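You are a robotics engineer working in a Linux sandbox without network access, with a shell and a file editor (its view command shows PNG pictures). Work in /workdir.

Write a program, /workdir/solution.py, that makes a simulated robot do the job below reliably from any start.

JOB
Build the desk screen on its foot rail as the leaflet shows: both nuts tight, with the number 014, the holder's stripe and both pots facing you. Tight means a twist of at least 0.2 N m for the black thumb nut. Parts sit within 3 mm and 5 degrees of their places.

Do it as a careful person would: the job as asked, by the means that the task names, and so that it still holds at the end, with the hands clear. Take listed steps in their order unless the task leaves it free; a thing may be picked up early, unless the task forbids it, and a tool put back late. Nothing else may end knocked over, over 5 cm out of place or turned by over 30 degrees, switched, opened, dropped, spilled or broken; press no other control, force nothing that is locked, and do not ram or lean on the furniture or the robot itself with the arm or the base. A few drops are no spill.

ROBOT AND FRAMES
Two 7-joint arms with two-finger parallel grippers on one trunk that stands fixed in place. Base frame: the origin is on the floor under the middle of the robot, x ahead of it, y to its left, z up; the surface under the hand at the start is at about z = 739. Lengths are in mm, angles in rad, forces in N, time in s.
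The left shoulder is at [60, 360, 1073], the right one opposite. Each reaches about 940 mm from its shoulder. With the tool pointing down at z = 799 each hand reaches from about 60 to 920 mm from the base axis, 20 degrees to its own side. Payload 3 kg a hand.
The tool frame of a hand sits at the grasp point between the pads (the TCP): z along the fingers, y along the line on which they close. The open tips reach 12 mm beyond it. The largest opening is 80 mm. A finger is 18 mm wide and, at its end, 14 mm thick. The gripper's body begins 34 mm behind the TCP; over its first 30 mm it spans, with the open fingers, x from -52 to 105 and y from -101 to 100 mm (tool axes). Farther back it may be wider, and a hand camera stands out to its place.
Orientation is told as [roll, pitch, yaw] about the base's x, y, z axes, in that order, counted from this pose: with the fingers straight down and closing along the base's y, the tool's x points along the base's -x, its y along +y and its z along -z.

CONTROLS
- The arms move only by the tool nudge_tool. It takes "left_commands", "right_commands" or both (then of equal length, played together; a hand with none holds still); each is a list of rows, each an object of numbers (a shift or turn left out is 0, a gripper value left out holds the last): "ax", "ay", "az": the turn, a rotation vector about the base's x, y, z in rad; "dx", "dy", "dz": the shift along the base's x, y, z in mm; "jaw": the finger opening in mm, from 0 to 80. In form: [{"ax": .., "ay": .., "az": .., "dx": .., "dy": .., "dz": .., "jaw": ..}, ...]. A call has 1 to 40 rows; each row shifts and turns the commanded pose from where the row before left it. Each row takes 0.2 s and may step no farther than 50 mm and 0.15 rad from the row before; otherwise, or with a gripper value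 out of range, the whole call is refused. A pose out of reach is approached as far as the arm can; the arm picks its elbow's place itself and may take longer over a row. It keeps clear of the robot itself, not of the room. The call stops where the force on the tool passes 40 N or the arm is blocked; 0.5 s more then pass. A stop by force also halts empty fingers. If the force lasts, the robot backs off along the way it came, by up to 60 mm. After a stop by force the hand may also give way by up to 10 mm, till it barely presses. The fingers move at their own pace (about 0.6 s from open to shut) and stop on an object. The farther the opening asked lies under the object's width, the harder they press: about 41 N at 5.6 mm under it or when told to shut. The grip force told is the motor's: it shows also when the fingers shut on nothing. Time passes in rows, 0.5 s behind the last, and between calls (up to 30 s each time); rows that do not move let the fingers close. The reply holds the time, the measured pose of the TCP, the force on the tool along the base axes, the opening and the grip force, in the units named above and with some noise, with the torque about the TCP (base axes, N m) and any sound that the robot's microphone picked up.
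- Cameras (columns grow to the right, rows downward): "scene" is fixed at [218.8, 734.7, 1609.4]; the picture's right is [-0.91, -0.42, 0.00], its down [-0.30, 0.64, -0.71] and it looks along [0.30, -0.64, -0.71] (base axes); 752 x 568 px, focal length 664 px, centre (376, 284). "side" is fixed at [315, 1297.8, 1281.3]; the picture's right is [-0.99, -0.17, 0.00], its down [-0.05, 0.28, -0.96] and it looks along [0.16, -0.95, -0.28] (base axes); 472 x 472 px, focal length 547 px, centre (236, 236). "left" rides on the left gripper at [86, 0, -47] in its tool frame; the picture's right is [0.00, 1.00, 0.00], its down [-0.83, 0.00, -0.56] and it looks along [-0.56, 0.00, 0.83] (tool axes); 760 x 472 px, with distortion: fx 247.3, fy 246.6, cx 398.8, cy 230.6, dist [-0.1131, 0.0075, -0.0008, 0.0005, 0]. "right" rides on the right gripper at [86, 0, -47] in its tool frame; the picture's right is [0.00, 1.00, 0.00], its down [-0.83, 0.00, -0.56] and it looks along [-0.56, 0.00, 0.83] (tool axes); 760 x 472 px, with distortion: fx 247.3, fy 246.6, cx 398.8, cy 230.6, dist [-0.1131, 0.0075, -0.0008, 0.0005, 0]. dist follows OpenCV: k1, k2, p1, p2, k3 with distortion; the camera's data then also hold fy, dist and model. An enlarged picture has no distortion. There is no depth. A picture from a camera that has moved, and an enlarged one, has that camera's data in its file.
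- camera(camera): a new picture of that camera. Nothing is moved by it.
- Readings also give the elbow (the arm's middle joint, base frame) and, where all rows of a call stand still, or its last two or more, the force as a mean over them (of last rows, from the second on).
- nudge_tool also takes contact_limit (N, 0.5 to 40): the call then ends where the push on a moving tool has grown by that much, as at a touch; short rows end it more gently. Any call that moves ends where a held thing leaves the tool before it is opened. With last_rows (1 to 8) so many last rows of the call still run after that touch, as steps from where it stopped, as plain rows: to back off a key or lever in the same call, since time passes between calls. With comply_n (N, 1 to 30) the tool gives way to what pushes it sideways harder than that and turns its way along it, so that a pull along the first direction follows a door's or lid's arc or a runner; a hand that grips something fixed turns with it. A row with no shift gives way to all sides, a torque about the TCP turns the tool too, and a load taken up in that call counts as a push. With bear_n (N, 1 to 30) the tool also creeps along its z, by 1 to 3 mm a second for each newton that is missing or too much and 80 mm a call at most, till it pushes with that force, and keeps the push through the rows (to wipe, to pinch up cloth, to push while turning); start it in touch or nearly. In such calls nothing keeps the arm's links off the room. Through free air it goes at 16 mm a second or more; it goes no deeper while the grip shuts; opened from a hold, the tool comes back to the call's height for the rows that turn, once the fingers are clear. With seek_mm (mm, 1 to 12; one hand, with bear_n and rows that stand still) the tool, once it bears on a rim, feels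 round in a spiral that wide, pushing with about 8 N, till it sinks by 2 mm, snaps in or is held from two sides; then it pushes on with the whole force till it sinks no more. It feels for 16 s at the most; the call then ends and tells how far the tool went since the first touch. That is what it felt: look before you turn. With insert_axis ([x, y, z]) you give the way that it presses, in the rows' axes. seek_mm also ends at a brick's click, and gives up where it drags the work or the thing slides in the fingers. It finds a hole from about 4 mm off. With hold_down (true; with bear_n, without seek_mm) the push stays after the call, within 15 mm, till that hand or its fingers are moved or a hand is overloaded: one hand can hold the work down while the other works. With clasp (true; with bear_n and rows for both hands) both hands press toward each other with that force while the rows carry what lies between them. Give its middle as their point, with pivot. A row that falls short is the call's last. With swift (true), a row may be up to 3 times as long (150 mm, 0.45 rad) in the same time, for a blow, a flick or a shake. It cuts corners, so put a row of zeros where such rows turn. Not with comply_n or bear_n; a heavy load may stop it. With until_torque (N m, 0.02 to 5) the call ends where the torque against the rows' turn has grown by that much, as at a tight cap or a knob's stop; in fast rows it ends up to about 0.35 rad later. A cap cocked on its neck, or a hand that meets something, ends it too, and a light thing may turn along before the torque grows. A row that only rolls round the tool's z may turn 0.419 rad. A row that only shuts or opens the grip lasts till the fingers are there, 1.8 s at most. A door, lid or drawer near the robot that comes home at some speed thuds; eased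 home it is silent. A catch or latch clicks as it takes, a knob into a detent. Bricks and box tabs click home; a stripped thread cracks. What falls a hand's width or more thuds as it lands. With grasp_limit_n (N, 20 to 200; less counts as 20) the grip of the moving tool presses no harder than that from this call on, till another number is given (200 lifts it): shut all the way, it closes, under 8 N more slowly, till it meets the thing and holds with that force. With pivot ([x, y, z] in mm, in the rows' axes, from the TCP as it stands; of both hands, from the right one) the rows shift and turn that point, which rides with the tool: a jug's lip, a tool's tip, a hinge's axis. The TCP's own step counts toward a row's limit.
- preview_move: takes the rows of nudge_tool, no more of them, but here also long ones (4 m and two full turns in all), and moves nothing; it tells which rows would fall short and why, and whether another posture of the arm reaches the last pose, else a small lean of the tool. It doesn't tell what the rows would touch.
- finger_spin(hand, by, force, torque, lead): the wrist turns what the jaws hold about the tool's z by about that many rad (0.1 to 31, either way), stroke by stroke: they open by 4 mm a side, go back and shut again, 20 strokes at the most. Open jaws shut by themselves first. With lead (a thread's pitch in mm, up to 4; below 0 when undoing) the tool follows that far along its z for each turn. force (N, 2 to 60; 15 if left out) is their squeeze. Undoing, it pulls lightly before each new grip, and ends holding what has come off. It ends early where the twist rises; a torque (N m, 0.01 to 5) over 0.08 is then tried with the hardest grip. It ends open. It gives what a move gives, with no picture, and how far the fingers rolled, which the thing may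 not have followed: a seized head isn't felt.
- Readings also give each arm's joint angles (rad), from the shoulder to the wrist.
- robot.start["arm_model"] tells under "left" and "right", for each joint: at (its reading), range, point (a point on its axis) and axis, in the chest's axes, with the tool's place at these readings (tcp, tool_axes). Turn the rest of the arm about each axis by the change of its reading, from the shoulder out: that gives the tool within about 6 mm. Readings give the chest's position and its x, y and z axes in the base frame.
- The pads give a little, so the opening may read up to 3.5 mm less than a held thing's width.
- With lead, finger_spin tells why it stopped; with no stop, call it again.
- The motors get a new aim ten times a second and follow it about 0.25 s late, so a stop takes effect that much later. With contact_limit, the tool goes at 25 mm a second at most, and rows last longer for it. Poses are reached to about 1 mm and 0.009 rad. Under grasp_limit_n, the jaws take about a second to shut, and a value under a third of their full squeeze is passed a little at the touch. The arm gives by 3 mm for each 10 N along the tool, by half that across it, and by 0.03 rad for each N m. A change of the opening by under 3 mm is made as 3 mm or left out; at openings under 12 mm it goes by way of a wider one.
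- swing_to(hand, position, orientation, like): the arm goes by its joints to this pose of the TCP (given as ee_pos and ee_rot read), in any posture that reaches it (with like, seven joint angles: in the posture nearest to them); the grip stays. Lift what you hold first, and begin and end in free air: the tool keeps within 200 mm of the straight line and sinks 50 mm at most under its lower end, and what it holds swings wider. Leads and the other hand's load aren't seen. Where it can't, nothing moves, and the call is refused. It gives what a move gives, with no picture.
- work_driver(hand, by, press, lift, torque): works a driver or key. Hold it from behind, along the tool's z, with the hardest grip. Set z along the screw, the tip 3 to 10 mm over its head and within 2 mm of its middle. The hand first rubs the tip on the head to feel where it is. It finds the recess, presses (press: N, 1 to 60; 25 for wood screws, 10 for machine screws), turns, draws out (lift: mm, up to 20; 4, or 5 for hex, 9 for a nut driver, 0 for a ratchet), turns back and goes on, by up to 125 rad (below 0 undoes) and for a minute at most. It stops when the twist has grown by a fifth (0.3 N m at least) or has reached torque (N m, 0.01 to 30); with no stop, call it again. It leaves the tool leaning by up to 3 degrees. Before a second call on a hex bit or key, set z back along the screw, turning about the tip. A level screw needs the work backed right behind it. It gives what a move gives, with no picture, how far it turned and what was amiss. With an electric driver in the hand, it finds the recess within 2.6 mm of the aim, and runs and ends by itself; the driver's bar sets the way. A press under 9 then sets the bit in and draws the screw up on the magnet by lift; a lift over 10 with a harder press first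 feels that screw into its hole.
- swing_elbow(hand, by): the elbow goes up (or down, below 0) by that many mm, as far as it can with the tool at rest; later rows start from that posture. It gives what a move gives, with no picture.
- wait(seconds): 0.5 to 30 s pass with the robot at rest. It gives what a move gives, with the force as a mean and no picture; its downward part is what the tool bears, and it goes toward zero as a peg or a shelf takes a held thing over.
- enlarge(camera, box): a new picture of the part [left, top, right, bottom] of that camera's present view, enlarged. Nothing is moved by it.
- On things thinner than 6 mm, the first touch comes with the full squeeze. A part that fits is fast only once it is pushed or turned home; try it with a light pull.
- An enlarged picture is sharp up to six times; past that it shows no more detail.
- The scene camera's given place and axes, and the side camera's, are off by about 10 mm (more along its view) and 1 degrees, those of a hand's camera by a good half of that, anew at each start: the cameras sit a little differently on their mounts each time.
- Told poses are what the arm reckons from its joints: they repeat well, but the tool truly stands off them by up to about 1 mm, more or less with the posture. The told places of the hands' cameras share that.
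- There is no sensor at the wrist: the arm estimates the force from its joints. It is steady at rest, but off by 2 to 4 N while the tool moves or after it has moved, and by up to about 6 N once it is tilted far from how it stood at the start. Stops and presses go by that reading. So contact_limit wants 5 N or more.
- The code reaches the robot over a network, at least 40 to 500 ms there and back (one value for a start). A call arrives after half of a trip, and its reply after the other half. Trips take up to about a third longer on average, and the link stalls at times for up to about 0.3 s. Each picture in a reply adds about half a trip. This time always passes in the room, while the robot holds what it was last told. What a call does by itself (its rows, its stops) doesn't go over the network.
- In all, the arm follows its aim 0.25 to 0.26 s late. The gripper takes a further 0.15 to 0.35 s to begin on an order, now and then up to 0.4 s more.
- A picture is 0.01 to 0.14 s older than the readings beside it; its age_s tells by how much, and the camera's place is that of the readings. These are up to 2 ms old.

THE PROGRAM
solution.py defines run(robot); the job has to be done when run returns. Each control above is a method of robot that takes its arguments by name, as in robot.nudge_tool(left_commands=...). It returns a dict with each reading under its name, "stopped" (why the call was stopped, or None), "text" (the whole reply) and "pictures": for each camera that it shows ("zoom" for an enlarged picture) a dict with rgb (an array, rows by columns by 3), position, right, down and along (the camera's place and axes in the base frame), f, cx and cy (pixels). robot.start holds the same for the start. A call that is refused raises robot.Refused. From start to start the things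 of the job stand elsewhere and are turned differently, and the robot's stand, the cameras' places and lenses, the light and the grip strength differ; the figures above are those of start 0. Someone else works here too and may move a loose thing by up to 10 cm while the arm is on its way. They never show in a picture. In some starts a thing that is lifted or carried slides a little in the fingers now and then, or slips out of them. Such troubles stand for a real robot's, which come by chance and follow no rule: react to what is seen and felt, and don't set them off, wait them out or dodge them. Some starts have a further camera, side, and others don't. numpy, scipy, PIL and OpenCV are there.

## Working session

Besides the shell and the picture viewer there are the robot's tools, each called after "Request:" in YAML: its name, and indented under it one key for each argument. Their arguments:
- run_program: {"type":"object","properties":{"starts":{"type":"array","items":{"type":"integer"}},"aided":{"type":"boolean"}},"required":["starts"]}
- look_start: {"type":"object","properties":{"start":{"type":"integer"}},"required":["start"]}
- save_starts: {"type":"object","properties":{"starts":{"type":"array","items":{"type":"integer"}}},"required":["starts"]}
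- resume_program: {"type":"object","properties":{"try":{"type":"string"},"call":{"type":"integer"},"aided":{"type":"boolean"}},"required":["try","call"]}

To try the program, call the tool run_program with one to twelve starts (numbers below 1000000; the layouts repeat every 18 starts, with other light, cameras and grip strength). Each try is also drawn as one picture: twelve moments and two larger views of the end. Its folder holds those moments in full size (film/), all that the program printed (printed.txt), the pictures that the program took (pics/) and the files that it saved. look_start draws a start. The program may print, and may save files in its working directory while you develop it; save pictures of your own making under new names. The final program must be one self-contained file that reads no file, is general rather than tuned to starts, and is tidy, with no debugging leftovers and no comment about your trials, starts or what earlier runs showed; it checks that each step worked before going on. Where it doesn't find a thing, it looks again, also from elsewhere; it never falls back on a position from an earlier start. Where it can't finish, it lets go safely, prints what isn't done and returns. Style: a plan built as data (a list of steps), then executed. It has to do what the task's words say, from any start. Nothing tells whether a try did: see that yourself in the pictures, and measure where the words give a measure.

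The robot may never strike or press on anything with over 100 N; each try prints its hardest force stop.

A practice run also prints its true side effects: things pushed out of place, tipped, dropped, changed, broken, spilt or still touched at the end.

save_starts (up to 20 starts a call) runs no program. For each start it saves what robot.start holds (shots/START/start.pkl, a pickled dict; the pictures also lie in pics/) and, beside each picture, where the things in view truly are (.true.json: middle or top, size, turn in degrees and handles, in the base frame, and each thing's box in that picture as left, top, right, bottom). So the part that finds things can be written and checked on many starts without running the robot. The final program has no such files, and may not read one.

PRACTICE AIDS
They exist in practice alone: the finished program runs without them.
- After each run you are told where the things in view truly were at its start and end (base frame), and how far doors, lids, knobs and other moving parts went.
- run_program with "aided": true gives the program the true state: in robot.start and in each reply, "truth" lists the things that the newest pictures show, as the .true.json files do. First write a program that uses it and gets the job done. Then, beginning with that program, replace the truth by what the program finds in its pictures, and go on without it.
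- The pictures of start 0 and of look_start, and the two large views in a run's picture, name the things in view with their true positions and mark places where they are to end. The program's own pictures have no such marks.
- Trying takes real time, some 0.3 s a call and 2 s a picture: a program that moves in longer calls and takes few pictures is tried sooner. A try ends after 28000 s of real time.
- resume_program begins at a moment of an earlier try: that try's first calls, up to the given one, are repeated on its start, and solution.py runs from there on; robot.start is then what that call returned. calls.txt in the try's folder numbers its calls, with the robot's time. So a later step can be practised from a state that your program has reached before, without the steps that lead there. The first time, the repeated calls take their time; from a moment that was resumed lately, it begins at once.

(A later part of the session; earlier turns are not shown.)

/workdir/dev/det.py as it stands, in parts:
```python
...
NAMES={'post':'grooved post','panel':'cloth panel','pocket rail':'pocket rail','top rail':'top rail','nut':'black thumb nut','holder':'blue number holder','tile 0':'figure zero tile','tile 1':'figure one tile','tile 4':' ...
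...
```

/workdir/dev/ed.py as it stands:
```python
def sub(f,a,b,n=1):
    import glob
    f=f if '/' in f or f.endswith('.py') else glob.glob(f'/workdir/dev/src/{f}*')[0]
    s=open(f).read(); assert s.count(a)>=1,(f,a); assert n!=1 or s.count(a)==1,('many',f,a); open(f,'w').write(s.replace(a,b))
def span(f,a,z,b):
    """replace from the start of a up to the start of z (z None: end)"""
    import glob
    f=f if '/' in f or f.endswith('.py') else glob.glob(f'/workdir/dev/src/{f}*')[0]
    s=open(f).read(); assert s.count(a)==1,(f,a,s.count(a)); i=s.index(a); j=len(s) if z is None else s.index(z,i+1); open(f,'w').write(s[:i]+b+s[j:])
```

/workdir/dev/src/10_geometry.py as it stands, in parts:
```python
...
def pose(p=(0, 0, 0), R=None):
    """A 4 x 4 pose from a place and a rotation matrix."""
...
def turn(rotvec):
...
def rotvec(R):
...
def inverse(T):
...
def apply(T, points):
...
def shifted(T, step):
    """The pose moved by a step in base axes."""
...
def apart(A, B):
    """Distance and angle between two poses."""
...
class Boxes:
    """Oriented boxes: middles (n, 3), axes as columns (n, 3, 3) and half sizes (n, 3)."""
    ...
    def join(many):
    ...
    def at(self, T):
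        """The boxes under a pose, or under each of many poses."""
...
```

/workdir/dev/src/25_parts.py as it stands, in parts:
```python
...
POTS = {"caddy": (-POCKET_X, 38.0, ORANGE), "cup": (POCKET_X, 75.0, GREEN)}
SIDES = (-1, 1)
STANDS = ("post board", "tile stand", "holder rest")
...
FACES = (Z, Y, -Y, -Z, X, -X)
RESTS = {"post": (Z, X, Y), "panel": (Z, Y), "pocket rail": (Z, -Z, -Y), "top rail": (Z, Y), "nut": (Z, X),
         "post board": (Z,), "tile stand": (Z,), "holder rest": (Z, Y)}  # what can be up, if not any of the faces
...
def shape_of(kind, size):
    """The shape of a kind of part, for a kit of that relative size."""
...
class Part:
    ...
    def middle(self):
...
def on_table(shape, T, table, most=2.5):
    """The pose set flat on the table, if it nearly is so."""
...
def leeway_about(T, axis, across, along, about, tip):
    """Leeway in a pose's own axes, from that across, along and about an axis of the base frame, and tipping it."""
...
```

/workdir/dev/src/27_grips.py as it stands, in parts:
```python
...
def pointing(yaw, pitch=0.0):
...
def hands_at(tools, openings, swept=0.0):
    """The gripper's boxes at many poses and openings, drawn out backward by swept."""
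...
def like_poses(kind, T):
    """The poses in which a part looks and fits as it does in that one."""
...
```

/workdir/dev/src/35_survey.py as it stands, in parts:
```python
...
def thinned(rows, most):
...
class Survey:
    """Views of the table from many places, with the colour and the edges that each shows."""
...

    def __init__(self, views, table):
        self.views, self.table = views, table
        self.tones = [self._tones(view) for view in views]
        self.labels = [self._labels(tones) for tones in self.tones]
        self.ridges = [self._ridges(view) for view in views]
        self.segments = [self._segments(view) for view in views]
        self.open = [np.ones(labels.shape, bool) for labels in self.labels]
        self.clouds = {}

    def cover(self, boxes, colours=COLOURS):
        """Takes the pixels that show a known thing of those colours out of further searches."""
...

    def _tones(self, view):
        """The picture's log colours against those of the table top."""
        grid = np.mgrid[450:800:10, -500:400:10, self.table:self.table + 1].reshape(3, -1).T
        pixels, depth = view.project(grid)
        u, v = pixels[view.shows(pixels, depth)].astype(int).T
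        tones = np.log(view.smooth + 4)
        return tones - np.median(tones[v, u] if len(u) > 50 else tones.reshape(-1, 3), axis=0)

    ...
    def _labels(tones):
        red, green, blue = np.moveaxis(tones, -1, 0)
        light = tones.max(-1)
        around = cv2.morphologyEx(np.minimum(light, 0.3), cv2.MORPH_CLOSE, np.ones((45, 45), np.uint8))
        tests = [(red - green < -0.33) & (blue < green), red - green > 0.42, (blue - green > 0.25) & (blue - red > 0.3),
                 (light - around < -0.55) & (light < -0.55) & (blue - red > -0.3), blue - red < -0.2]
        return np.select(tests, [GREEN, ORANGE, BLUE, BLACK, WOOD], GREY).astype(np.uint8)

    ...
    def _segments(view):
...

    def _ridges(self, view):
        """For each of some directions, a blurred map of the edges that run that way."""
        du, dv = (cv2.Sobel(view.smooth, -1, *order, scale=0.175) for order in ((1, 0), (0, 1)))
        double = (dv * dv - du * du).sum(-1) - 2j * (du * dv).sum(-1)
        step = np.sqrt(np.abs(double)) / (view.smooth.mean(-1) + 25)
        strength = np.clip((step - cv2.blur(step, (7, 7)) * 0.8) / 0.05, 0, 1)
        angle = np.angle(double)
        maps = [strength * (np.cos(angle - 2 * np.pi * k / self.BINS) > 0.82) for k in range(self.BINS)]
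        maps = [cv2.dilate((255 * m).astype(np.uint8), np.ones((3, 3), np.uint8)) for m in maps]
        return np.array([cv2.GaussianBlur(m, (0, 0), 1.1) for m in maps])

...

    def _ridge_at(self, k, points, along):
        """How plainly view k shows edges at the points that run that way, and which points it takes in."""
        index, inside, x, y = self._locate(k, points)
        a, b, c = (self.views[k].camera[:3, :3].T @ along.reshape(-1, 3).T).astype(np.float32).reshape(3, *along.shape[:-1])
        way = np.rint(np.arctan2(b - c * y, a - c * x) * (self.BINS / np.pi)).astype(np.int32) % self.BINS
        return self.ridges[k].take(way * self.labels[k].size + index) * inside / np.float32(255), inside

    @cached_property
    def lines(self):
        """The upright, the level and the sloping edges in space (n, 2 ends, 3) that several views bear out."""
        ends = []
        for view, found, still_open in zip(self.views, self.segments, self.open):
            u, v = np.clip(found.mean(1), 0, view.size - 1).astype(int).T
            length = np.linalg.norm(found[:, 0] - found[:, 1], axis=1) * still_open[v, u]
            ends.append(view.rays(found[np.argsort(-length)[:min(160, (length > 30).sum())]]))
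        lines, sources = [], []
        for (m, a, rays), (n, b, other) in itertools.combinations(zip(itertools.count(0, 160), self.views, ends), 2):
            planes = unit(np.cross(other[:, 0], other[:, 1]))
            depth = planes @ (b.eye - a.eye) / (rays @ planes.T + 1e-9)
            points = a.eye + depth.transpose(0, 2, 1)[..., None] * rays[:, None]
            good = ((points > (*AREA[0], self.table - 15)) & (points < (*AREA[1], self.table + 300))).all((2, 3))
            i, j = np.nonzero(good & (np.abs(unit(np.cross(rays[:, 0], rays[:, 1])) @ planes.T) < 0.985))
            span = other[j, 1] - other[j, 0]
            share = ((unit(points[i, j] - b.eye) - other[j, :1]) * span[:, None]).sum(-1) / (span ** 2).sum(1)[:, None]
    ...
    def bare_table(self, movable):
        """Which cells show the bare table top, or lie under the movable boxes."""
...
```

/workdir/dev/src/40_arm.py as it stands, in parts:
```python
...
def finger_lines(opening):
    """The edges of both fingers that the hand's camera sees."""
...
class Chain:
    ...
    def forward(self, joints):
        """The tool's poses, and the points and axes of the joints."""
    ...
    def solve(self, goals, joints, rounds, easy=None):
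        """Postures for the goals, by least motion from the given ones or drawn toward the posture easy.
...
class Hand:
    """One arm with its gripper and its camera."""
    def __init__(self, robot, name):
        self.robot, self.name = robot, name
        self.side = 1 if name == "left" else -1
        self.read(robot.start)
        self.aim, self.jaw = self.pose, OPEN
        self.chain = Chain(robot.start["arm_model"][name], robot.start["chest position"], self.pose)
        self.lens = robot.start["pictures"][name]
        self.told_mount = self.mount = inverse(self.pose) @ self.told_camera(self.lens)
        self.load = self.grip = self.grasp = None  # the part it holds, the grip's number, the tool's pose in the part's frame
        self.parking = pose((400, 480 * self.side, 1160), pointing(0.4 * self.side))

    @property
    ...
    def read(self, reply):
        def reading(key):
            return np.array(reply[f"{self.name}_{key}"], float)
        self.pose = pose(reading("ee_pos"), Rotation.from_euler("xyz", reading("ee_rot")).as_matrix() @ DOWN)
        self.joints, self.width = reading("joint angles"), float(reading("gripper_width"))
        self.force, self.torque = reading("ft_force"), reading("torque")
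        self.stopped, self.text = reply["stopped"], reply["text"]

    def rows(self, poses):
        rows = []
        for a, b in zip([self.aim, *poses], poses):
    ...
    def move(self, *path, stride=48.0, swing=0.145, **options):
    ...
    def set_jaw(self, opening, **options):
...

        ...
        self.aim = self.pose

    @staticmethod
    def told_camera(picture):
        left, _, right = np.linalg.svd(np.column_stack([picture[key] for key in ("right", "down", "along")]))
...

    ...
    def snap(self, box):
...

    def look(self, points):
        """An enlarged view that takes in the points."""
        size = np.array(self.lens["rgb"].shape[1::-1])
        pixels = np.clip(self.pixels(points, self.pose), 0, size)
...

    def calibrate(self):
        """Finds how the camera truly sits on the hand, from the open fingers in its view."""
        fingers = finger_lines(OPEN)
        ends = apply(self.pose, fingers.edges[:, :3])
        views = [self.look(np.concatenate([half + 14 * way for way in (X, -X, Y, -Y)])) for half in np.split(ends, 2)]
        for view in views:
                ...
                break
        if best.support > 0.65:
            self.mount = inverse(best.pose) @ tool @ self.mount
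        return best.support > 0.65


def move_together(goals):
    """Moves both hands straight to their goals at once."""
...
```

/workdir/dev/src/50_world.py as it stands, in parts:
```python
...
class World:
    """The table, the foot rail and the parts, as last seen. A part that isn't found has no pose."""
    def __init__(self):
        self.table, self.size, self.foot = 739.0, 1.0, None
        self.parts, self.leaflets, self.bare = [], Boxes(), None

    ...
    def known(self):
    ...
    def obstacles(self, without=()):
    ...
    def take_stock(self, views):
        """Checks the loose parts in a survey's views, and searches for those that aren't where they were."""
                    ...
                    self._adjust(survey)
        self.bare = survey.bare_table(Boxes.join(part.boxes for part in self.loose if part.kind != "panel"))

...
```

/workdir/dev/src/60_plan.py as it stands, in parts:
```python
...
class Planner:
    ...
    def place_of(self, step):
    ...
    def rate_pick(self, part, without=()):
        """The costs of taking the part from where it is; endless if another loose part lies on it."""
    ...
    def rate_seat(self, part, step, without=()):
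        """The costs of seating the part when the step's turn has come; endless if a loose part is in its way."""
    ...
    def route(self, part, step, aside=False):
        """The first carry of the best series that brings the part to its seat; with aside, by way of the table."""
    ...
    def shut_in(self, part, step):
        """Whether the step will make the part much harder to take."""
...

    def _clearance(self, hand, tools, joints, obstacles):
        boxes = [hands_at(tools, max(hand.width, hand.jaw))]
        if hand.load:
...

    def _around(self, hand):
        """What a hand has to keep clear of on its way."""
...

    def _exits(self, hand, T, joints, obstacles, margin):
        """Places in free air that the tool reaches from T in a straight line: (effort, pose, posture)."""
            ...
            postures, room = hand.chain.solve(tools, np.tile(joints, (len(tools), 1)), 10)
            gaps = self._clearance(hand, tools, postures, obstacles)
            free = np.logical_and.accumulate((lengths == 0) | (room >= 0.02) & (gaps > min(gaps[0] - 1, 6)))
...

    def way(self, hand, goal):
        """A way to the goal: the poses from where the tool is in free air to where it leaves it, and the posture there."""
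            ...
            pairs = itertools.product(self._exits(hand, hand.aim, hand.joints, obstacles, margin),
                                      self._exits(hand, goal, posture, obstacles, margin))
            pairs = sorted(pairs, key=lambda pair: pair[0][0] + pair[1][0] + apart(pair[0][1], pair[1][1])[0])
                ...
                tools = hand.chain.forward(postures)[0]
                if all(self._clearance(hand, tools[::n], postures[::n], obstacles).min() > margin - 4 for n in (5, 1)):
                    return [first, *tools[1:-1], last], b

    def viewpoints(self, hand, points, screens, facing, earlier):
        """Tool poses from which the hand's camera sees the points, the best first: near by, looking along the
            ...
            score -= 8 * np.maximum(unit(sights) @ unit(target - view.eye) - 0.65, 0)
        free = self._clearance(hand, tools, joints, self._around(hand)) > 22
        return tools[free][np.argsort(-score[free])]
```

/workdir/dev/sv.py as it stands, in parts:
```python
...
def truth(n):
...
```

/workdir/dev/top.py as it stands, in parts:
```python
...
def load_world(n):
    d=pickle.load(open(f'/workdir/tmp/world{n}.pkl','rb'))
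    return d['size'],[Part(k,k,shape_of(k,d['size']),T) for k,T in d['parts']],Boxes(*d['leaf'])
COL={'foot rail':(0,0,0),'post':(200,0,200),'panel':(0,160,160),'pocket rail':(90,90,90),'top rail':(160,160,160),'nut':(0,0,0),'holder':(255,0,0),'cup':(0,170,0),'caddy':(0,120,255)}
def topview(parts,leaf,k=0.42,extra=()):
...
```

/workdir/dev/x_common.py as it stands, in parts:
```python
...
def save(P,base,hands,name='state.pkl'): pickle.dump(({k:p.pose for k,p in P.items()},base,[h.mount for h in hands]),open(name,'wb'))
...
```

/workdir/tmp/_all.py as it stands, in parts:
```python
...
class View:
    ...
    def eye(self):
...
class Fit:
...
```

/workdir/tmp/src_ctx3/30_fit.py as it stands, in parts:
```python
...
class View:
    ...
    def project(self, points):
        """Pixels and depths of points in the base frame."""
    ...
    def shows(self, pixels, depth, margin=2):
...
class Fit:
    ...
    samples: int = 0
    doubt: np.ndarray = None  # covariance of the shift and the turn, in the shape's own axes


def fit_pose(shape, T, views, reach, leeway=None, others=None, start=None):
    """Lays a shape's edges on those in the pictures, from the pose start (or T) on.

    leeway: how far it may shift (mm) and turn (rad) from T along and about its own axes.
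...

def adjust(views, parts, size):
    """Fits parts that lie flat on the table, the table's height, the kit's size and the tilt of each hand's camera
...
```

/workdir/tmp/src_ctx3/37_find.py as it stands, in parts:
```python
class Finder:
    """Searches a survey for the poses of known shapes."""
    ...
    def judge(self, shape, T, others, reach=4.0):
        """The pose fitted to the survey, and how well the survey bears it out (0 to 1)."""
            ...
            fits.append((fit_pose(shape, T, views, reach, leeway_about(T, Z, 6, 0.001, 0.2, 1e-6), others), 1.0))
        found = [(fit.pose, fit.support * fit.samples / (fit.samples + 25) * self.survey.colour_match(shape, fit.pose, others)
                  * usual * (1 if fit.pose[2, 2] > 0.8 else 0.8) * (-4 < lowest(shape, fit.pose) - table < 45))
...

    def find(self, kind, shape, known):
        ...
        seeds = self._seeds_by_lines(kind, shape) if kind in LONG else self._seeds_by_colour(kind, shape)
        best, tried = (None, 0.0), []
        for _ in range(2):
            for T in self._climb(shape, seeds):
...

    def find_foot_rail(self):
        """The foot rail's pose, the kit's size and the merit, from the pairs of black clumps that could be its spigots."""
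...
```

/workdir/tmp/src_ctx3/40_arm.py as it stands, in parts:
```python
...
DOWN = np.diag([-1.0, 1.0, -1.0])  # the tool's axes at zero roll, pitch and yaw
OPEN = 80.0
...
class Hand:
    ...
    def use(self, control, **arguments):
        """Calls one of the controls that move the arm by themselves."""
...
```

```bash
cd /workdir/dev; python3 - <<'P'
from ed import *
# fit: local search
sub('30','''def adjust(views''','''def search_pose(shape, T, views, leeway, others, pivot=None):
    """As fit_pose, but it also tries from farther off in those directions that have much leeway."""
    def fit(start):
        return fit_pose(shape, T, views, 3.5, leeway, others, start)

    pivot = shape.middle if pivot is None else pivot
    strides = np.r_[[5.0] * 3, [5.0 / max(30, np.linalg.norm(shape.hull.corners() - pivot, axis=-1).max())] * 3]
    hops = [k * strides * way for way, free in zip(np.eye(6), leeway / strides) for k in (-4, -2, -1, 1, 2, 4) if abs(k) < 2 * free]
    best = fit(T)
    for _ in range(4):
        rivals = [fit(best.pose @ pose(pivot + hop[:3], turn(hop[3:])) @ pose(-pivot)) for hop in hops]
        rival = max(rivals, key=lambda found: found.merit, default=best)
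        if rival.merit < best.merit + 0.025:
            break
        best = rival
    return best


def adjust(views''')
sub('30','''    doubt: np.ndarray = None  # covariance of the shift and the turn, in the shape's own axes
''','''    doubt: np.ndarray = None  # covariance of the shift and the turn, in the shape's own axes

    @property
    def merit(self):
        return self.support * self.samples / (self.samples + 25)
''')
sub('37','fit.support * fit.samples / (fit.samples + 25) * self','fit.merit * self')
# survey: per-hand tone
sub('35','''    def __init__(self, views, table):
        self.views, self.table = views, table
        self.tones = [self._tones(view) for view in views]
        self.labels = [self._labels(tones) for tones in self.tones]
        self.ridges = [self._ridges(view) for view in views]
        self.segments = [self._segments(view) for view in views]
''','''    def __init__(self, views, table, greys=None):
        """greys: the table top's log colour for each hand's camera, where the views show too little of it."""
        self.views, self.table = views, table
        own = [self._grey(view) if greys is None else greys[view.hand] for view in views]
        self.greys = greys or [np.median([grey for grey, view in zip(own, views) if view.hand == k], 0) for k in (0, 1)]
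        self.tones = [np.log(view.smooth + 4) - grey for view, grey in zip(views, own)]
        self.labels = [self._labels(tones, round(55 * view.f / (view.eye[2] - table))) for view, tones in zip(views, self.tones)]
''')
span('35','    def _tones(self','        red, green, blue','''    def _grey(self, view):
        grid = np.mgrid[450:800:10, -500:400:10, self.table:self.table + 1].reshape(3, -1).T
        pixels, depth = view.project(grid)
        u, v = pixels[view.shows(pixels, depth)].astype(int).T
        return np.log(np.median(view.smooth[v, u] if len(u) > 50 else view.smooth.reshape(-1, 3), axis=0) + 4)

    @staticmethod
    def _labels(tones, span):
''')
sub('35','np.ones((45, 45), np.uint8)','np.ones((span, span), np.uint8)')
sub('35','''    def _ridges(self, view):''','''    @cached_property
    def segments(self):
        return [self._segments(view) for view in self.views]

    @cached_property
    def ridges(self):
        return [self._ridges(view) for view in self.views]

    def _ridges(self, view):''')
sub('37','''    def find_foot_rail(self''','''    def study(self, part, others):
        """The best of the poses that a first sight could have mistaken for the part's, and its merit."""
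        shape, seeds = part.shape, []
        half, rests = shape.boxes.half[0], np.array(RESTS.get(part.kind, FACES))
        for R in sorted(Rotation.create_group("O").as_matrix(), key=lambda R: -np.trace(R)):
            T = part.pose @ pose(shape.middle, R) @ pose(-shape.middle)
            usual = np.abs(np.abs(R) @ half - half).max() < 7 and (rests @ T[2, :3]).max() > 0.7
            if not seeds or usual and all(apart(like, seed)[1] > 0.1 for like in like_poses(part.kind, T) for seed in seeds):
                seeds.append(T)
        best = max((self.judge(shape, T, others, 5.0) for T in seeds), key=lambda item: item[1])
        for axis, most in enumerate(np.minimum(half / 4 + 8, 50)):
            slides = [k * length for length in np.arange(7, most, 7) for k in SIDES]
            rivals = [self.judge(shape, shifted(best[0], slide * best[0][:3, axis]), others) for slide in slides]
            best = max(best, *rivals, key=lambda item: item[1])
        return best

    def find_foot_rail(self''')
sub('37','''        best, tried = (None, 0.0), []
''','''        seeds += [shifted(twin.pose, k * gap * twin.pose[:3, 1]) for twin in known if twin.kind == kind == "panel"
                  for gap in range(30, 100, 3) for k in SIDES]
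        best, tried = (None, 0.0), []
''')
sub('40','''        self.read(robot.start)
''','''        self.load = self.grip = self.grasp = None  # the part it holds, the grip's number, the tool's pose in the part's frame
        self.read(robot.start)
''')
sub('40','''(self.lens)
        self.load = self.grip = self.grasp = None  # the part it holds, the grip's number, the tool's pose in the part's frame
''','''(self.lens)
''')
sub('40','''        self.stopped, self.text = reply["stopped"], reply["text"]
''','''        self.stopped, self.text = reply["stopped"], reply["text"]
        if self.load:
            self.load.pose = self.pose @ inverse(self.grasp)
''')
sub('40','''    def look(self, points):
        """An enlarged view that takes in the points."""
''','''    def look(self, points, border=20.0):
        """An enlarged view that takes in the points and a border (mm) round them."""
        points = np.concatenate([points + k * border * way for way in (X, Y, Z) for k in SIDES])
''')
sub('40','''[self.look(np.concatenate([half + 14 * way for way in (X, -X, Y, -Y)])) for half''','''[self.look(half, 14) for half''')
sub('60','''    def _clearance(self, hand, tools, joints, obstacles):
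        boxes = [hands_at(tools, max(hand.width, hand.jaw))]''','''    def _clearance(self, hand, tools, joints, obstacles, opening=None):
        boxes = [hands_at(tools, opening or hand.width)]''')
sub('60','self._around(hand)) > 22','self._around(hand), OPEN) > 22')
sub('60','''    def _exits(self, hand, T, joints, obstacles, margin):''','''    def _exits(self, hand, T, joints, obstacles, margin, opening=None):''')
sub('60','''            gaps = self._clearance(hand, tools, postures, obstacles)''','''            gaps = self._clearance(hand, tools, postures, obstacles, opening)''')
sub('60','''    def way(self, hand, goal):''','''    def way(self, hand, goal, opening=None):''')
sub('60','''goal, posture, obstacles, margin))''','''goal, posture, obstacles, margin, opening))''')
sub('60','''postures[::n], obstacles).min()''','''postures[::n], obstacles, opening).min()''')
sub('50','''        self.parts, self.leaflets, self.bare = [], Boxes(), None''','''        self.parts, self.leaflets, self.bare, self.greys = [], Boxes(), None, None''')
sub('50','''        self.bare = survey''','''        self.greys = survey.greys
        self.bare = survey''')
P
cat > src/70_skills.py <<'P'
# ---------------------------------------------------------------- looking, carrying and fitting

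SURVEY_HEIGHT = 1160.0
STATIONS = [((480, 60, 0), (480, -480, 0)), ((480, 270, 0), (480, -270, 0)), ((480, 480, 0), (480, -60, 0)),
            ((640, 500, -90), (620, -30, 90)), ((660, 260, -90), (660, -260, 90)),
            ((620, 30, -90), (640, -500, 90))]  # x, y and yaw of the left and the right hand
NUT_PITCH, NUT_TORQUE = 1.0, 0.35


class Trouble(Exception):
    """A move or a check has failed."""


class Builder:
    def __init__(self, robot):
        self.hands = [Hand(robot, name) for name in ("left", "right")]
        self.world, self.surveys = World(), 0
        self.planner = Planner(self.world, self.hands)

    def other(self, hand):
        return self.hands[hand is self.hands[0]]

    # ---- moving

    def check_hold(self, hand):
        part = hand.load
        if part and not -3.8 < hand.width - max(5, self.planner.grips(part).widths[hand.grip]) < 2.5:
            hand.load = part.pose = None
            raise Trouble(f"the {part.kind} isn't between the fingers as it should be")

    def go(self, hand, *path, **options):
        """A move that should meet nothing."""
        hand.move(*path, **options)
        self.check_hold(hand)
        if hand.stopped:
            raise Trouble(f"the {hand.name} arm stopped: {hand.stopped}")

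    def travel(self, hand, goal, jaw=None):
        """Goes to the goal round all that is known. False if there is no way."""
        jaw = None if hand.load else jaw or OPEN
        way = self.planner.way(hand, goal, jaw)
        if way is None:
            return False
        (first, *rest), posture = way
        if apart(hand.aim, first)[0] > 1:
            self.go(hand, first, stride=30)
        self.go(hand, *rest[::-1][::1 if hand.load else 2][::-1], jaw=jaw)
        hand.take_posture(posture)
        self.go(hand, goal, goal, stride=30)
        return True

    def reach(self, hand, goal, jaw=None):
        self.park(self.other(hand))
        if not self.travel(hand, goal, jaw):
            raise Trouble(f"the {hand.name} hand finds no free way")

    def park(self, hand):
        if apart(hand.aim, hand.parking)[0] > 10 and not self.travel(hand, hand.parking):
            raise Trouble(f"the {hand.name} hand finds no way to stand clear")

    def bring(self, hand, goal, **options):
        """Moves what the hand holds straight to the goal. False if it was stopped."""
        arrived = hand.move(goal @ inverse(hand.load.pose) @ hand.aim, **options)
        self.check_hold(hand)
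        return arrived

    # ---- looking

    def survey(self):
        """Looks the table over with both hands' cameras, each time from other places."""
        if self.surveys and self.world.foot:
            for hand in self.hands:
                self.park(hand)
        elif not self.surveys:
            move_together({hand: pose((*hand.pose[:2, 3], SURVEY_HEIGHT), DOWN) for hand in self.hands})
        views, shift = [], self.planner.random.uniform((-60, -50, -20), (20, 50, 20)) * (self.surveys > 0)
        for station in STATIONS:
            move_together({hand: pose(shift + (x, y, SURVEY_HEIGHT), pointing(np.radians(yaw)))
                           for hand, (x, y, yaw) in zip(self.hands, station)})
            for hand in self.hands:
                hand.calibrate()
                views.append(hand.snap([185, 35, 615, 302]))
        move_together({hand: hand.parking for hand in self.hands})
        self.surveys += 1
        self.world.take_stock(views)
        for hand, view in zip(self.hands, views[-2:]):
            hand.mount = inverse(view.tool) @ view.camera

    def watch(self, hand, points, screens, facing, count=2):
        """Close views of the points from different sides."""
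        views = []
        for _ in range(count):
            if any(self.travel(hand, tool) for tool in self.planner.viewpoints(hand, points, screens, facing, views)[:3]):
                views.append(hand.look(points))
        return views

    def inspect(self, part):
        """Makes sure from near by where and how a loose part lies."""
        world, screens = self.world, self.world.screens(part)
        hand = min(self.hands, key=lambda hand: np.linalg.norm(hand.chain.shoulder - part.middle))
        self.park(self.other(hand))
        views = self.watch(hand, apply(part.pose, thinned(part.shape.edges, 60)[:, :3]), screens, part.pose[:3, 1])
        if views:
            T, merit = Finder(Survey(views, world.table, world.greys)).study(part, screens)
            part.pose = T if merit > 0.25 else None
        if part.pose is None:
            raise Trouble(f"the {part.kind} isn't where it was")

    def seat_of(self, step, part):
        """The part that takes this one nearest to the free hand, and the point where they meet."""
        side = next((-hand.side for hand in self.hands if hand.load), 1)
        joints = apply(part.pose, self.world.size * np.array(step.joint) * [(k, 1, 1) for k in SIDES])
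        joint = joints[np.argmax(side * joints[:, 1])]
        seats = [other for other in self.world.known if other.fixed and other.kind == step.seat]
        return min(seats, key=lambda seat: np.linalg.norm(seat.middle - joint)), joint

    def align(self, view, seat, joint):
        """Shifts a view so that it shows the seat where that is known to be."""
        leeway = (1.5, 1.5, 1.2, 0.003, 0.003, 0.7 / seat.shape.hull.half[0, 0])
        fit = fit_pose(seat.shape, seat.pose, [view], 3.5, leeway, self.world.screens(seat))
        shift = (joint - apply(fit.pose @ inverse(seat.pose), joint)) * (fit.merit > 0.3)
        view.camera, view.screens = shifted(view.camera, shift), view.screens.at(pose(shift))
        return shift

    def sight(self, hand, step=None):
        """Finds with both hands' cameras how the held part stands to its seat. Gives how far off it was."""
        part = hand.load
        seat, joint = self.seat_of(step, part) if step else (part, part.middle)
        points = np.concatenate([apply(thing.pose, thing.shape.edges[:, :3]) for thing in (part, seat)])
        points = thinned(points[np.linalg.norm(points - joint, axis=1) < 85], 80)
        screens = Boxes.join([hand.boxes] + [other.opaque for other in self.world.known if other not in (part, seat)])
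        views = self.watch(self.other(hand), points, screens, hand.pose[:3, 1])
        for view in views:
            view.screens = Boxes.join([view.screens, hand.boxes])
        views.append(hand.look(points))
        expected = part.pose
        if step:
            expected = shifted(expected, [self.align(view, seat, joint) for view in views][-1])
        leeway = leeway_about(expected, hand.pose[:3, 1], 12, 1.5, 0.2, 0.005)
        fit = search_pose(part.shape, expected, views, leeway, self.world.screens(part), hand.grasp[:3, 3])
        if fit.merit < 0.25:
            return 0.0
        corners = part.shape.hull.corners()[0]
        off = np.linalg.norm(apply(fit.pose, corners) - apply(part.pose, corners), axis=1).max()
        part.pose, hand.grasp = fit.pose, inverse(fit.pose) @ hand.pose
        return off

    # ---- taking and leaving

    def opening(self, part, tool, width):
        """The widest opening up to 12 mm a side that keeps the fingers off the other things."""
        openings = np.minimum(width + np.array([24, 18, 13, 8]), OPEN)
        boxes = hands_at(np.array([tool] * len(openings)), openings, BACK)
        gaps = boxes.gaps(self.world.obstacles([part])[1:], 4.0).reshape(len(openings), -1).min(1)
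        return openings[np.argmax(gaps > gaps.max() - 0.5)]

    def pick(self, carry):
        hand, part, grips = carry.hand, carry.part, self.planner.grips(carry.part)
        grip = grips.tools[carry.grip]
        self.reach(hand, part.pose @ grip @ pose(-BACK * Z), self.opening(part, part.pose @ grip, grips.widths[carry.grip]))
        edges = part.shape.edges[:, :3]
        view = hand.look(apply(part.pose, edges[np.linalg.norm(edges - grip[:3, 3], axis=1) < 60]))
        fit = search_pose(part.shape, part.pose, [view], leeway_about(part.pose, Z, 3, 0.5, 0.02, 0.003), self.world.screens(part))
        if fit.support < 0.3:
            part.pose = None
            raise Trouble(f"the {part.kind} isn't under the hand")
        part.pose = fit.pose
        self.go(hand, part.pose @ grip @ pose(-(BACK - 8) * Z))
        self.go(hand, part.pose @ grip, stride=5, contact_limit=10)
        hand.set_jaw(0, grasp_limit_n=30 if part.kind in POTS else 200)
        miss = inverse(part.pose @ grip) @ hand.pose
        hand.load, hand.grip = part, carry.grip
        hand.grasp = grip @ pose(miss[:3, 3] * (1, 0, 1), turn(rotvec(miss[:3, :3]) * Y))
        self.check_hold(hand)
        self.go(hand, *[shifted(hand.aim, rise * Z) for rise in (2, 5, 9, 14, 20, 30, BACK)])

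    def release(self, hand):
        """Opens the fingers and draws them back."""
        part, hand.load = hand.load, None
        hand.set_jaw(self.opening(part, hand.pose, hand.width))
        self.go(hand, hand.aim @ pose(-BACK * Z), stride=12)

    def set_down(self, carry):
        hand, part = carry.hand, carry.part
        self.reach(hand, shifted(carry.goal, BACK * Z) @ hand.grasp)
        self.sight(hand)
        self.bring(hand, shifted(carry.goal, 8 * Z), stride=10, swing=0.05)
        self.bring(hand, shifted(carry.goal, -3 * Z), stride=1.5, contact_limit=6)
        if part.pose[2, 3] - carry.goal[2, 3] < 3:
            landed = carry.goal
        else:
            landed = part.pose
        self.release(hand)
        part.pose = landed

    def slide_in(self, hand, goal, depth, rest):
        """Lowers the held part by feel. False if it is held up more than rest over the goal."""
        def height():
            return hand.load.pose[2, 3] - goal[2, 3]

        self.bring(hand, shifted(goal, (depth + 5) * Z), stride=8, swing=0.05)
        if not self.bring(hand, shifted(goal, (depth - 8) * Z), stride=2, contact_limit=7):
            return height() < rest
        if height() > 12:
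            self.bring(hand, shifted(goal, 6 * Z), stride=5, contact_limit=14)
        self.bring(hand, shifted(goal, -3 * Z), stride=2, contact_limit=10)
        return height() < rest

    def seat(self, carry, step):
        hand, part, depth = carry.hand, carry.part, step.depth * self.world.size
        over = shifted(carry.goal, (depth + HOVER) * Z)
        self.reach(hand, over @ hand.grasp)
        for offsets in ([(0, 0)], [(0, 0), (1.5, 0), (-1.5, 0), (0, 1.5), (0, -1.5)]):
            for _ in range(3):
                off = self.sight(hand, step)
                self.bring(hand, over, stride=8, swing=0.05)
                if off < 6:
                    break
            self.park(self.other(hand))
            for offset in offsets:
                if self.slide_in(hand, carry.goal @ pose((*offset, 0)), depth, depth - 3 if part.kind == "nut" else 3):
                    if part.kind == "nut":
                        self.screw(hand, carry.goal)
                    self.release(hand)
                    part.pose, part.fixed = carry.goal, True
                    return
                self.go(hand, shifted(hand.aim, (over[2, 3] - part.pose[2, 3]) * Z), stride=8)
        raise Trouble(f"the {part.kind} doesn't go in")

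    def screw(self, hand, goal):
        """Runs the held nut down its stud and tightens it. Ends holding it."""
        nut, hand.load = hand.load, None
        for _ in range(3):
            hand.use("finger_spin", by=31, lead=NUT_PITCH, torque=NUT_TORQUE, force=35)
            if hand.stopped:
                break
        hand.set_jaw(0, grasp_limit_n=200)
        hand.load = nut
        before = hand.pose
        hand.move(hand.aim @ pose(R=turn(0.6 * Z)), swing=0.02, until_torque=NUT_TORQUE)
        if not hand.stopped or apart(before, hand.pose)[1] > 0.5:
            print("nut not tight?")

    # ---- the steps

    def carry_out(self, carry, step):
        tool = self.planner.grips(carry.part).tools[carry.grip]
        suspect = carry.part.pose @ tool
        try:
            if not carry.hand.load:
                self.pick(carry)
            suspect = carry.goal @ tool
            if carry.seats:
                self.seat(carry, step)
            else:
                self.set_down(carry)
        except Trouble:
            self.planner.failed.append((carry.hand, suspect))
            raise

    def advance(self, part, step, aside=False, depth=0):
        """Takes the part one carry further, or else clears away what keeps it from that."""
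        if not any(hand.load for hand in self.hands):
            self.inspect(part)
        carry = self.planner.route(part, step, aside)
        if carry:
            return self.carry_out(carry, step)
        blocker = self.planner.blocker(part, step) if depth < 3 else None
        if blocker is None:
            raise Trouble(f"there is no way to move the {part.kind}")
        self.advance(blocker, [later for later in PLAN if later.kind == blocker.kind][-1], True, depth + 1)

    def next_move(self, step):
        """One move toward the end of the step."""
        world, planner = self.world, self.planner
        for hand in self.hands:
            if hand.load:
                own = hand.load.kind == step.kind
                return self.advance(hand.load, step if own else [s for s in PLAN if s.kind == hand.load.kind][-1], not own)
        if not any(part.kind == step.kind for part in world.loose):
            raise Trouble(f"no {step.kind} is in sight")
        part = min((part for part in world.loose if part.kind == step.kind),
                   key=lambda part: min(50, (planner.rate_pick(part) + planner.rate_seat(part, step)).min())
                   + min(50, planner.rate_pick(part).min()))
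        for other in world.loose:
            if other is not part and planner.shut_in(other, step):
                return self.advance(other, [later for later in PLAN if later.kind == other.kind][-1], True)
        self.advance(part, step)

    def done(self, step):
        return any(part.fixed and part.kind == step.kind and apart(part.pose, self.planner.place_of(step))[0] < 5
                   for part in self.world.known)

    def recover(self):
        """Frees the empty hands, and looks the table over if both are empty."""
        for hand in self.hands:
            if not hand.load and hand.jaw == 0:
                self.release(hand)
        if not any(hand.load for hand in self.hands):
            self.survey()

    def perform(self, step):
        """Works at the step till it is done. False if it gives up."""
        troubles, upset = 0, False
        for _ in range(25):
            try:
                if upset:
                    self.recover()
                upset = False
                self.next_move(step)
            except Trouble as trouble:
                print(f"{step.name}: {trouble}")
                troubles, upset = troubles + 1, True
            if self.done(step) or troubles > 6:
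                break
        return self.done(step)
P
cat > src/80_run.py <<'P'
def run(robot):
    builder = Builder(robot)
    builder.survey()
    for number, step in enumerate(PLAN):
        if not builder.perform(step):
            print("Not done:", ", ".join(step.name for step in PLAN[number:]))
            break
    for hand in builder.hands:
        builder.park(hand)
P
cat > fake.py <<'P'
"""Kinematic stand-in for the robot, to test the planner offline."""
from top import *
from det import NAMES
def true_world(n):
    size,parts,L=load_world(n); tr=truth(n); table=parts[0].pose[2,3]
    out=[parts[0]]
    for kind in KIT+STANDS:
        if any(p.kind==kind for p in out): continue
        for t in [t for t in tr if t['name']==NAMES.get(kind,kind)]:
            sh=shape_of(kind,size); near=min([p for p in parts if p.kind==kind],key=lambda p:np.linalg.norm(p.middle-t['centre']))
            if t['tilt']<1:
                T=pose(t['centre'],turn(np.radians(t['yaw'])*Z))@pose(-sh.hull.middle[0]); S=on_table(sh,T,table,2.5); T=T if S is None else S
            else:
                T=near.pose
                if kind=='holder' and t['tilt']<45 and np.cos(np.radians(t['yaw'])-np.arctan2(T[1,0],T[0,0]))<0: T=T@pose(R=turn(np.pi*Z))
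            out.append(Part(kind,sh,T))
    out[0].fixed=True
    return size,table,out,L
class Robot:
    class Refused(Exception): pass
    def __init__(s,n):
        s.start=pickle.load(open(f'/workdir/shots/{n}/start.pkl','rb')); s.state={k:v for k,v in s.start.items()}; s.t=0; s.swings=0
    def set(s,h,T,q):
        s.state[h+'_ee_pos']=T[:3,3]; s.state[h+'_ee_rot']=Rotation.from_matrix(T[:3,:3]@DOWN.T).as_euler('xyz'); s.state[h+'_joint angles']=q
    def nudge_tool(s,left_commands=None,right_commands=None,**kw):
        s.state['stopped']='twist' if 'until_torque' in kw else None
        for h,rows in zip(s.b.hands,(left_commands,right_commands)):
            if not rows: continue
            s.t+=0.7+0.2*len(rows); T=h.aim.copy(); q=h.joints
            for r in rows[:3] if 'until_torque' in kw else rows:
                T=pose(T[:3,3]+[r['dx'],r['dy'],r['dz']],turn([r['ax'],r['ay'],r['az']])@T[:3,:3])
                assert np.linalg.norm([r['dx'],r['dy'],r['dz']])<=50 and np.linalg.norm([r['ax'],r['ay'],r['az']])<=.15
                (q,),(room,)=h.chain.solve(T[None],q[None],6)
                if 'jaw' in r: s.state[h.name+'_gripper_width']=r['jaw'] or s.width
                if room<-0.5: T=h.chain.forward(q[None])[0][0]; print('   short',h.name,q); break
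            s.set(h.name,T,q)
        return s.state
    def swing_to(s,hand,position,orientation,like):
        h=s.b.hands[hand=='right']; T=pose(position,Rotation.from_euler('xyz',orientation).as_matrix()@DOWN); s.swings+=1
        s.set(hand,T,h.chain.solve(T[None],np.array([like]),10)[0][0]); return s.state
    def finger_spin(s,**k): s.state['stopped']='twist'; return s.state
class Fake(Builder):
    def survey(s): 
        if not s.surveys: move_together({h:h.parking for h in s.hands})
        s.surveys+=1
    def inspect(s,part):
        hand=min(s.hands,key=lambda hand: np.linalg.norm(hand.chain.shoulder-part.middle)); s.park(s.other(hand))
        v=s.watch(hand,apply(part.pose,thinned(part.shape.edges,60)[:,:3]),s.world.screens(part),part.pose[:3,1])
        if len(v)<2: print('   inspect views',len(v),part.kind)
    def watch(s,*a,**k):
        v=Builder.watch(s,*a,**k)
        if len(v)<2: print('   views',len(v))
        return v
    def carry_out(s,c,step):
        g=s.planner.grips(c.part); a,b=c.part.pose@g.tools[c.grip],c.goal@g.tools[c.grip]; s.robot.width=g.widths[c.grip]
        tilt=lambda T:np.degrees(np.arccos(np.clip(-T[2,2],-1,1)))
        if not c.seats or c.cost>6.5 or VERBOSE: print('  %-11s %-11s %s w%.0f tilt %.0f>%.0f at %s cost %.1f %s'%(step.name,c.part.kind,c.hand.name[0],g.widths[c.grip],tilt(a),tilt(b),g.tools[c.grip][:3,3].round(),c.cost,'SEAT' if c.seats else 'to %s up %s'%(c.goal[:2,3].round(),c.goal[2,:3].round())),flush=True)
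        if not c.seats: s.extra.append((c.part.shape.boxes.at(c.goal),(0,0,255)))
        Builder.carry_out(s,c,step)
VERBOSE=False
import lib
class V: 
    def __init__(s,h): s.camera=h.pose@h.mount; s.eye=s.camera[:3,3]; s.screens=Boxes()
Hand.look=lambda s,*a:V(s)
lib.search_pose=lambda shape,T,*a:Fit(T,1,1000)
lib.fit_pose=lambda shape,T,*a:Fit(T,1,1000)
def make(n):
    r=Robot(n); b=r.b=Fake(r); b.robot=r; w=b.world; w.size,w.table,w.parts,w.leaflets=true_world(n); w.foot=w.parts[0]; b.extra=[]
    f=f'/workdir/tmp/bare{n}.npy'
    if not os.path.exists(f):
        S=Survey(survey(n),w.table); S.cover(w.leaflets)
        for p in w.parts: S.cover(p.boxes,p.shape.faces[:,6])
        np.save(f,S.bare_table(Boxes.join(p.boxes for p in w.loose if p.kind!='panel')))
    w.bare=np.load(f); b.survey(); return b
def go(n):
    t=time.time(); b=make(n); print('LAYOUT',n); first=[Part(p.kind,p.shape,p.pose) for p in b.world.parts]
    for step in PLAN:
        if not b.perform(step): print('  FAILED',step.name); break
    print('  cpu %.0f sim %.0f swings %d'%(time.time()-t,b.robot.t,b.robot.swings))
    cv2.imwrite(f'/workdir/tmp/plan{n}.png',topview(first,b.world.leaflets,extra=b.extra))
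if __name__=='__main__':
    VERBOSE=len(sys.argv)==2
    for n in map(int,sys.argv[1:]): go(n)
P
python3 - <<'P'
from ed import *
sub('top.py','Part(k,k,','Part(k,')
sub('40','''    @staticmethod
    def told_camera''','''    def take_posture(self, joints):
        """Swings the elbow round in small steps, with the tool at rest, if the arm has drifted far from that posture."""
        start, goal = self.joints, self.aim
        count = int(np.abs(joints - start).max() / 0.3)
        for share in np.linspace(0, 1, count + 1)[1:]:
            self.use("swing_to", position=goal[:3, 3].tolist(), like=(start + share * (joints - start)).tolist(),
                     orientation=Rotation.from_matrix(goal[:3, :3] @ DOWN).as_euler("xyz").tolist())

    @staticmethod
    def told_camera''')
sub('40','''        fingers = finger_lines(OPEN)
''','''        if self.calibrated:
            return
        fingers = finger_lines(OPEN)
''')
sub('40','''        if best.support > 0.65:
            self.mount = inverse(best.pose) @ tool @ self.mount
        return best.support > 0.65''','''        if best.support > 0.65:
            self.mount, self.calibrated = inverse(best.pose) @ tool @ self.mount, True''')
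sub('40','''        self.parking =''','''        self.calibrated = False
        self.parking =''')
P
export OMP_NUM_THREADS=1; timeout 500 python3 fake.py 4
```

```text
LAYOUT 4
  left post   post        r w24 tilt 0>0 at [ -0.   0. 217.] cost 3.3 SEAT
  right nut   nut         r w27 tilt 0>0 at [ 0.  0. 15.] cost 8.4 to [ 700. -488.] up [0. 0. 1.]
  right post  post        r w24 tilt 0>0 at [ -0.   0. 217.] cost 3.3 SEAT
  pocket rail pocket rail r w12 tilt 0>0 at [-0.  0. 22.] cost 7.0 to [ 472. -423.] up [0. 0. 1.]
  lower panel panel       l w12 tilt 0>0 at [-0.  0. 80.] cost 3.3 SEAT
  pocket rail pocket rail r w12 tilt 0>0 at [-0.  0. 22.] cost 3.3 SEAT
  upper panel panel       r w12 tilt 0>0 at [-45.   0.  80.] cost 4.5 SEAT
  top rail    top rail    r w26 tilt 0>0 at [-0.  0. 15.] cost 4.0 SEAT
  left nut    nut         r w27 tilt 0>0 at [ 0.  0. 15.] cost 3.9 SEAT
  right nut   nut         r w27 tilt 23>23 at [ 1.  0. 18.] cost 10.1 to [ 481. -541.] up [0. 0. 1.]
   views 0
  right nut   nut         r w27 tilt 0>0 at [ 0.  0. 15.] cost 4.0 SEAT
  holder      holder      l w24 tilt 0>0 at [-0.  0. 15.] cost 3.8 SEAT
  tile 0      tile 0      r w6 tilt 0>0 at [-0.  0. 43.] cost 3.2 SEAT
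  tile 1      tile 1      l w6 tilt 0>0 at [-0.  0. 43.] cost 3.2 SEAT
  tile 4      tile 4      r w6 tilt 0>0 at [-0.  0. 43.] cost 3.2 SEAT
  caddy       caddy       r w56 tilt 0>0 at [ 0.  0. 30.] cost 9.0 to [406. -60.] up [0. 0. 1.]
  caddy       caddy       l w56 tilt 23>22 at [  0. -13.  30.] cost 5.3 SEAT
  cup         cup         r w56 tilt 23>23 at [ 0.  1. 67.] cost 12.0 to [398. -67.] up [0. 0. 1.]
  cup         cup         l w56 tilt 23>22 at [  0. -13.  67.] cost 5.1 SEAT
  cpu 44 sim 1814 swings 71
```

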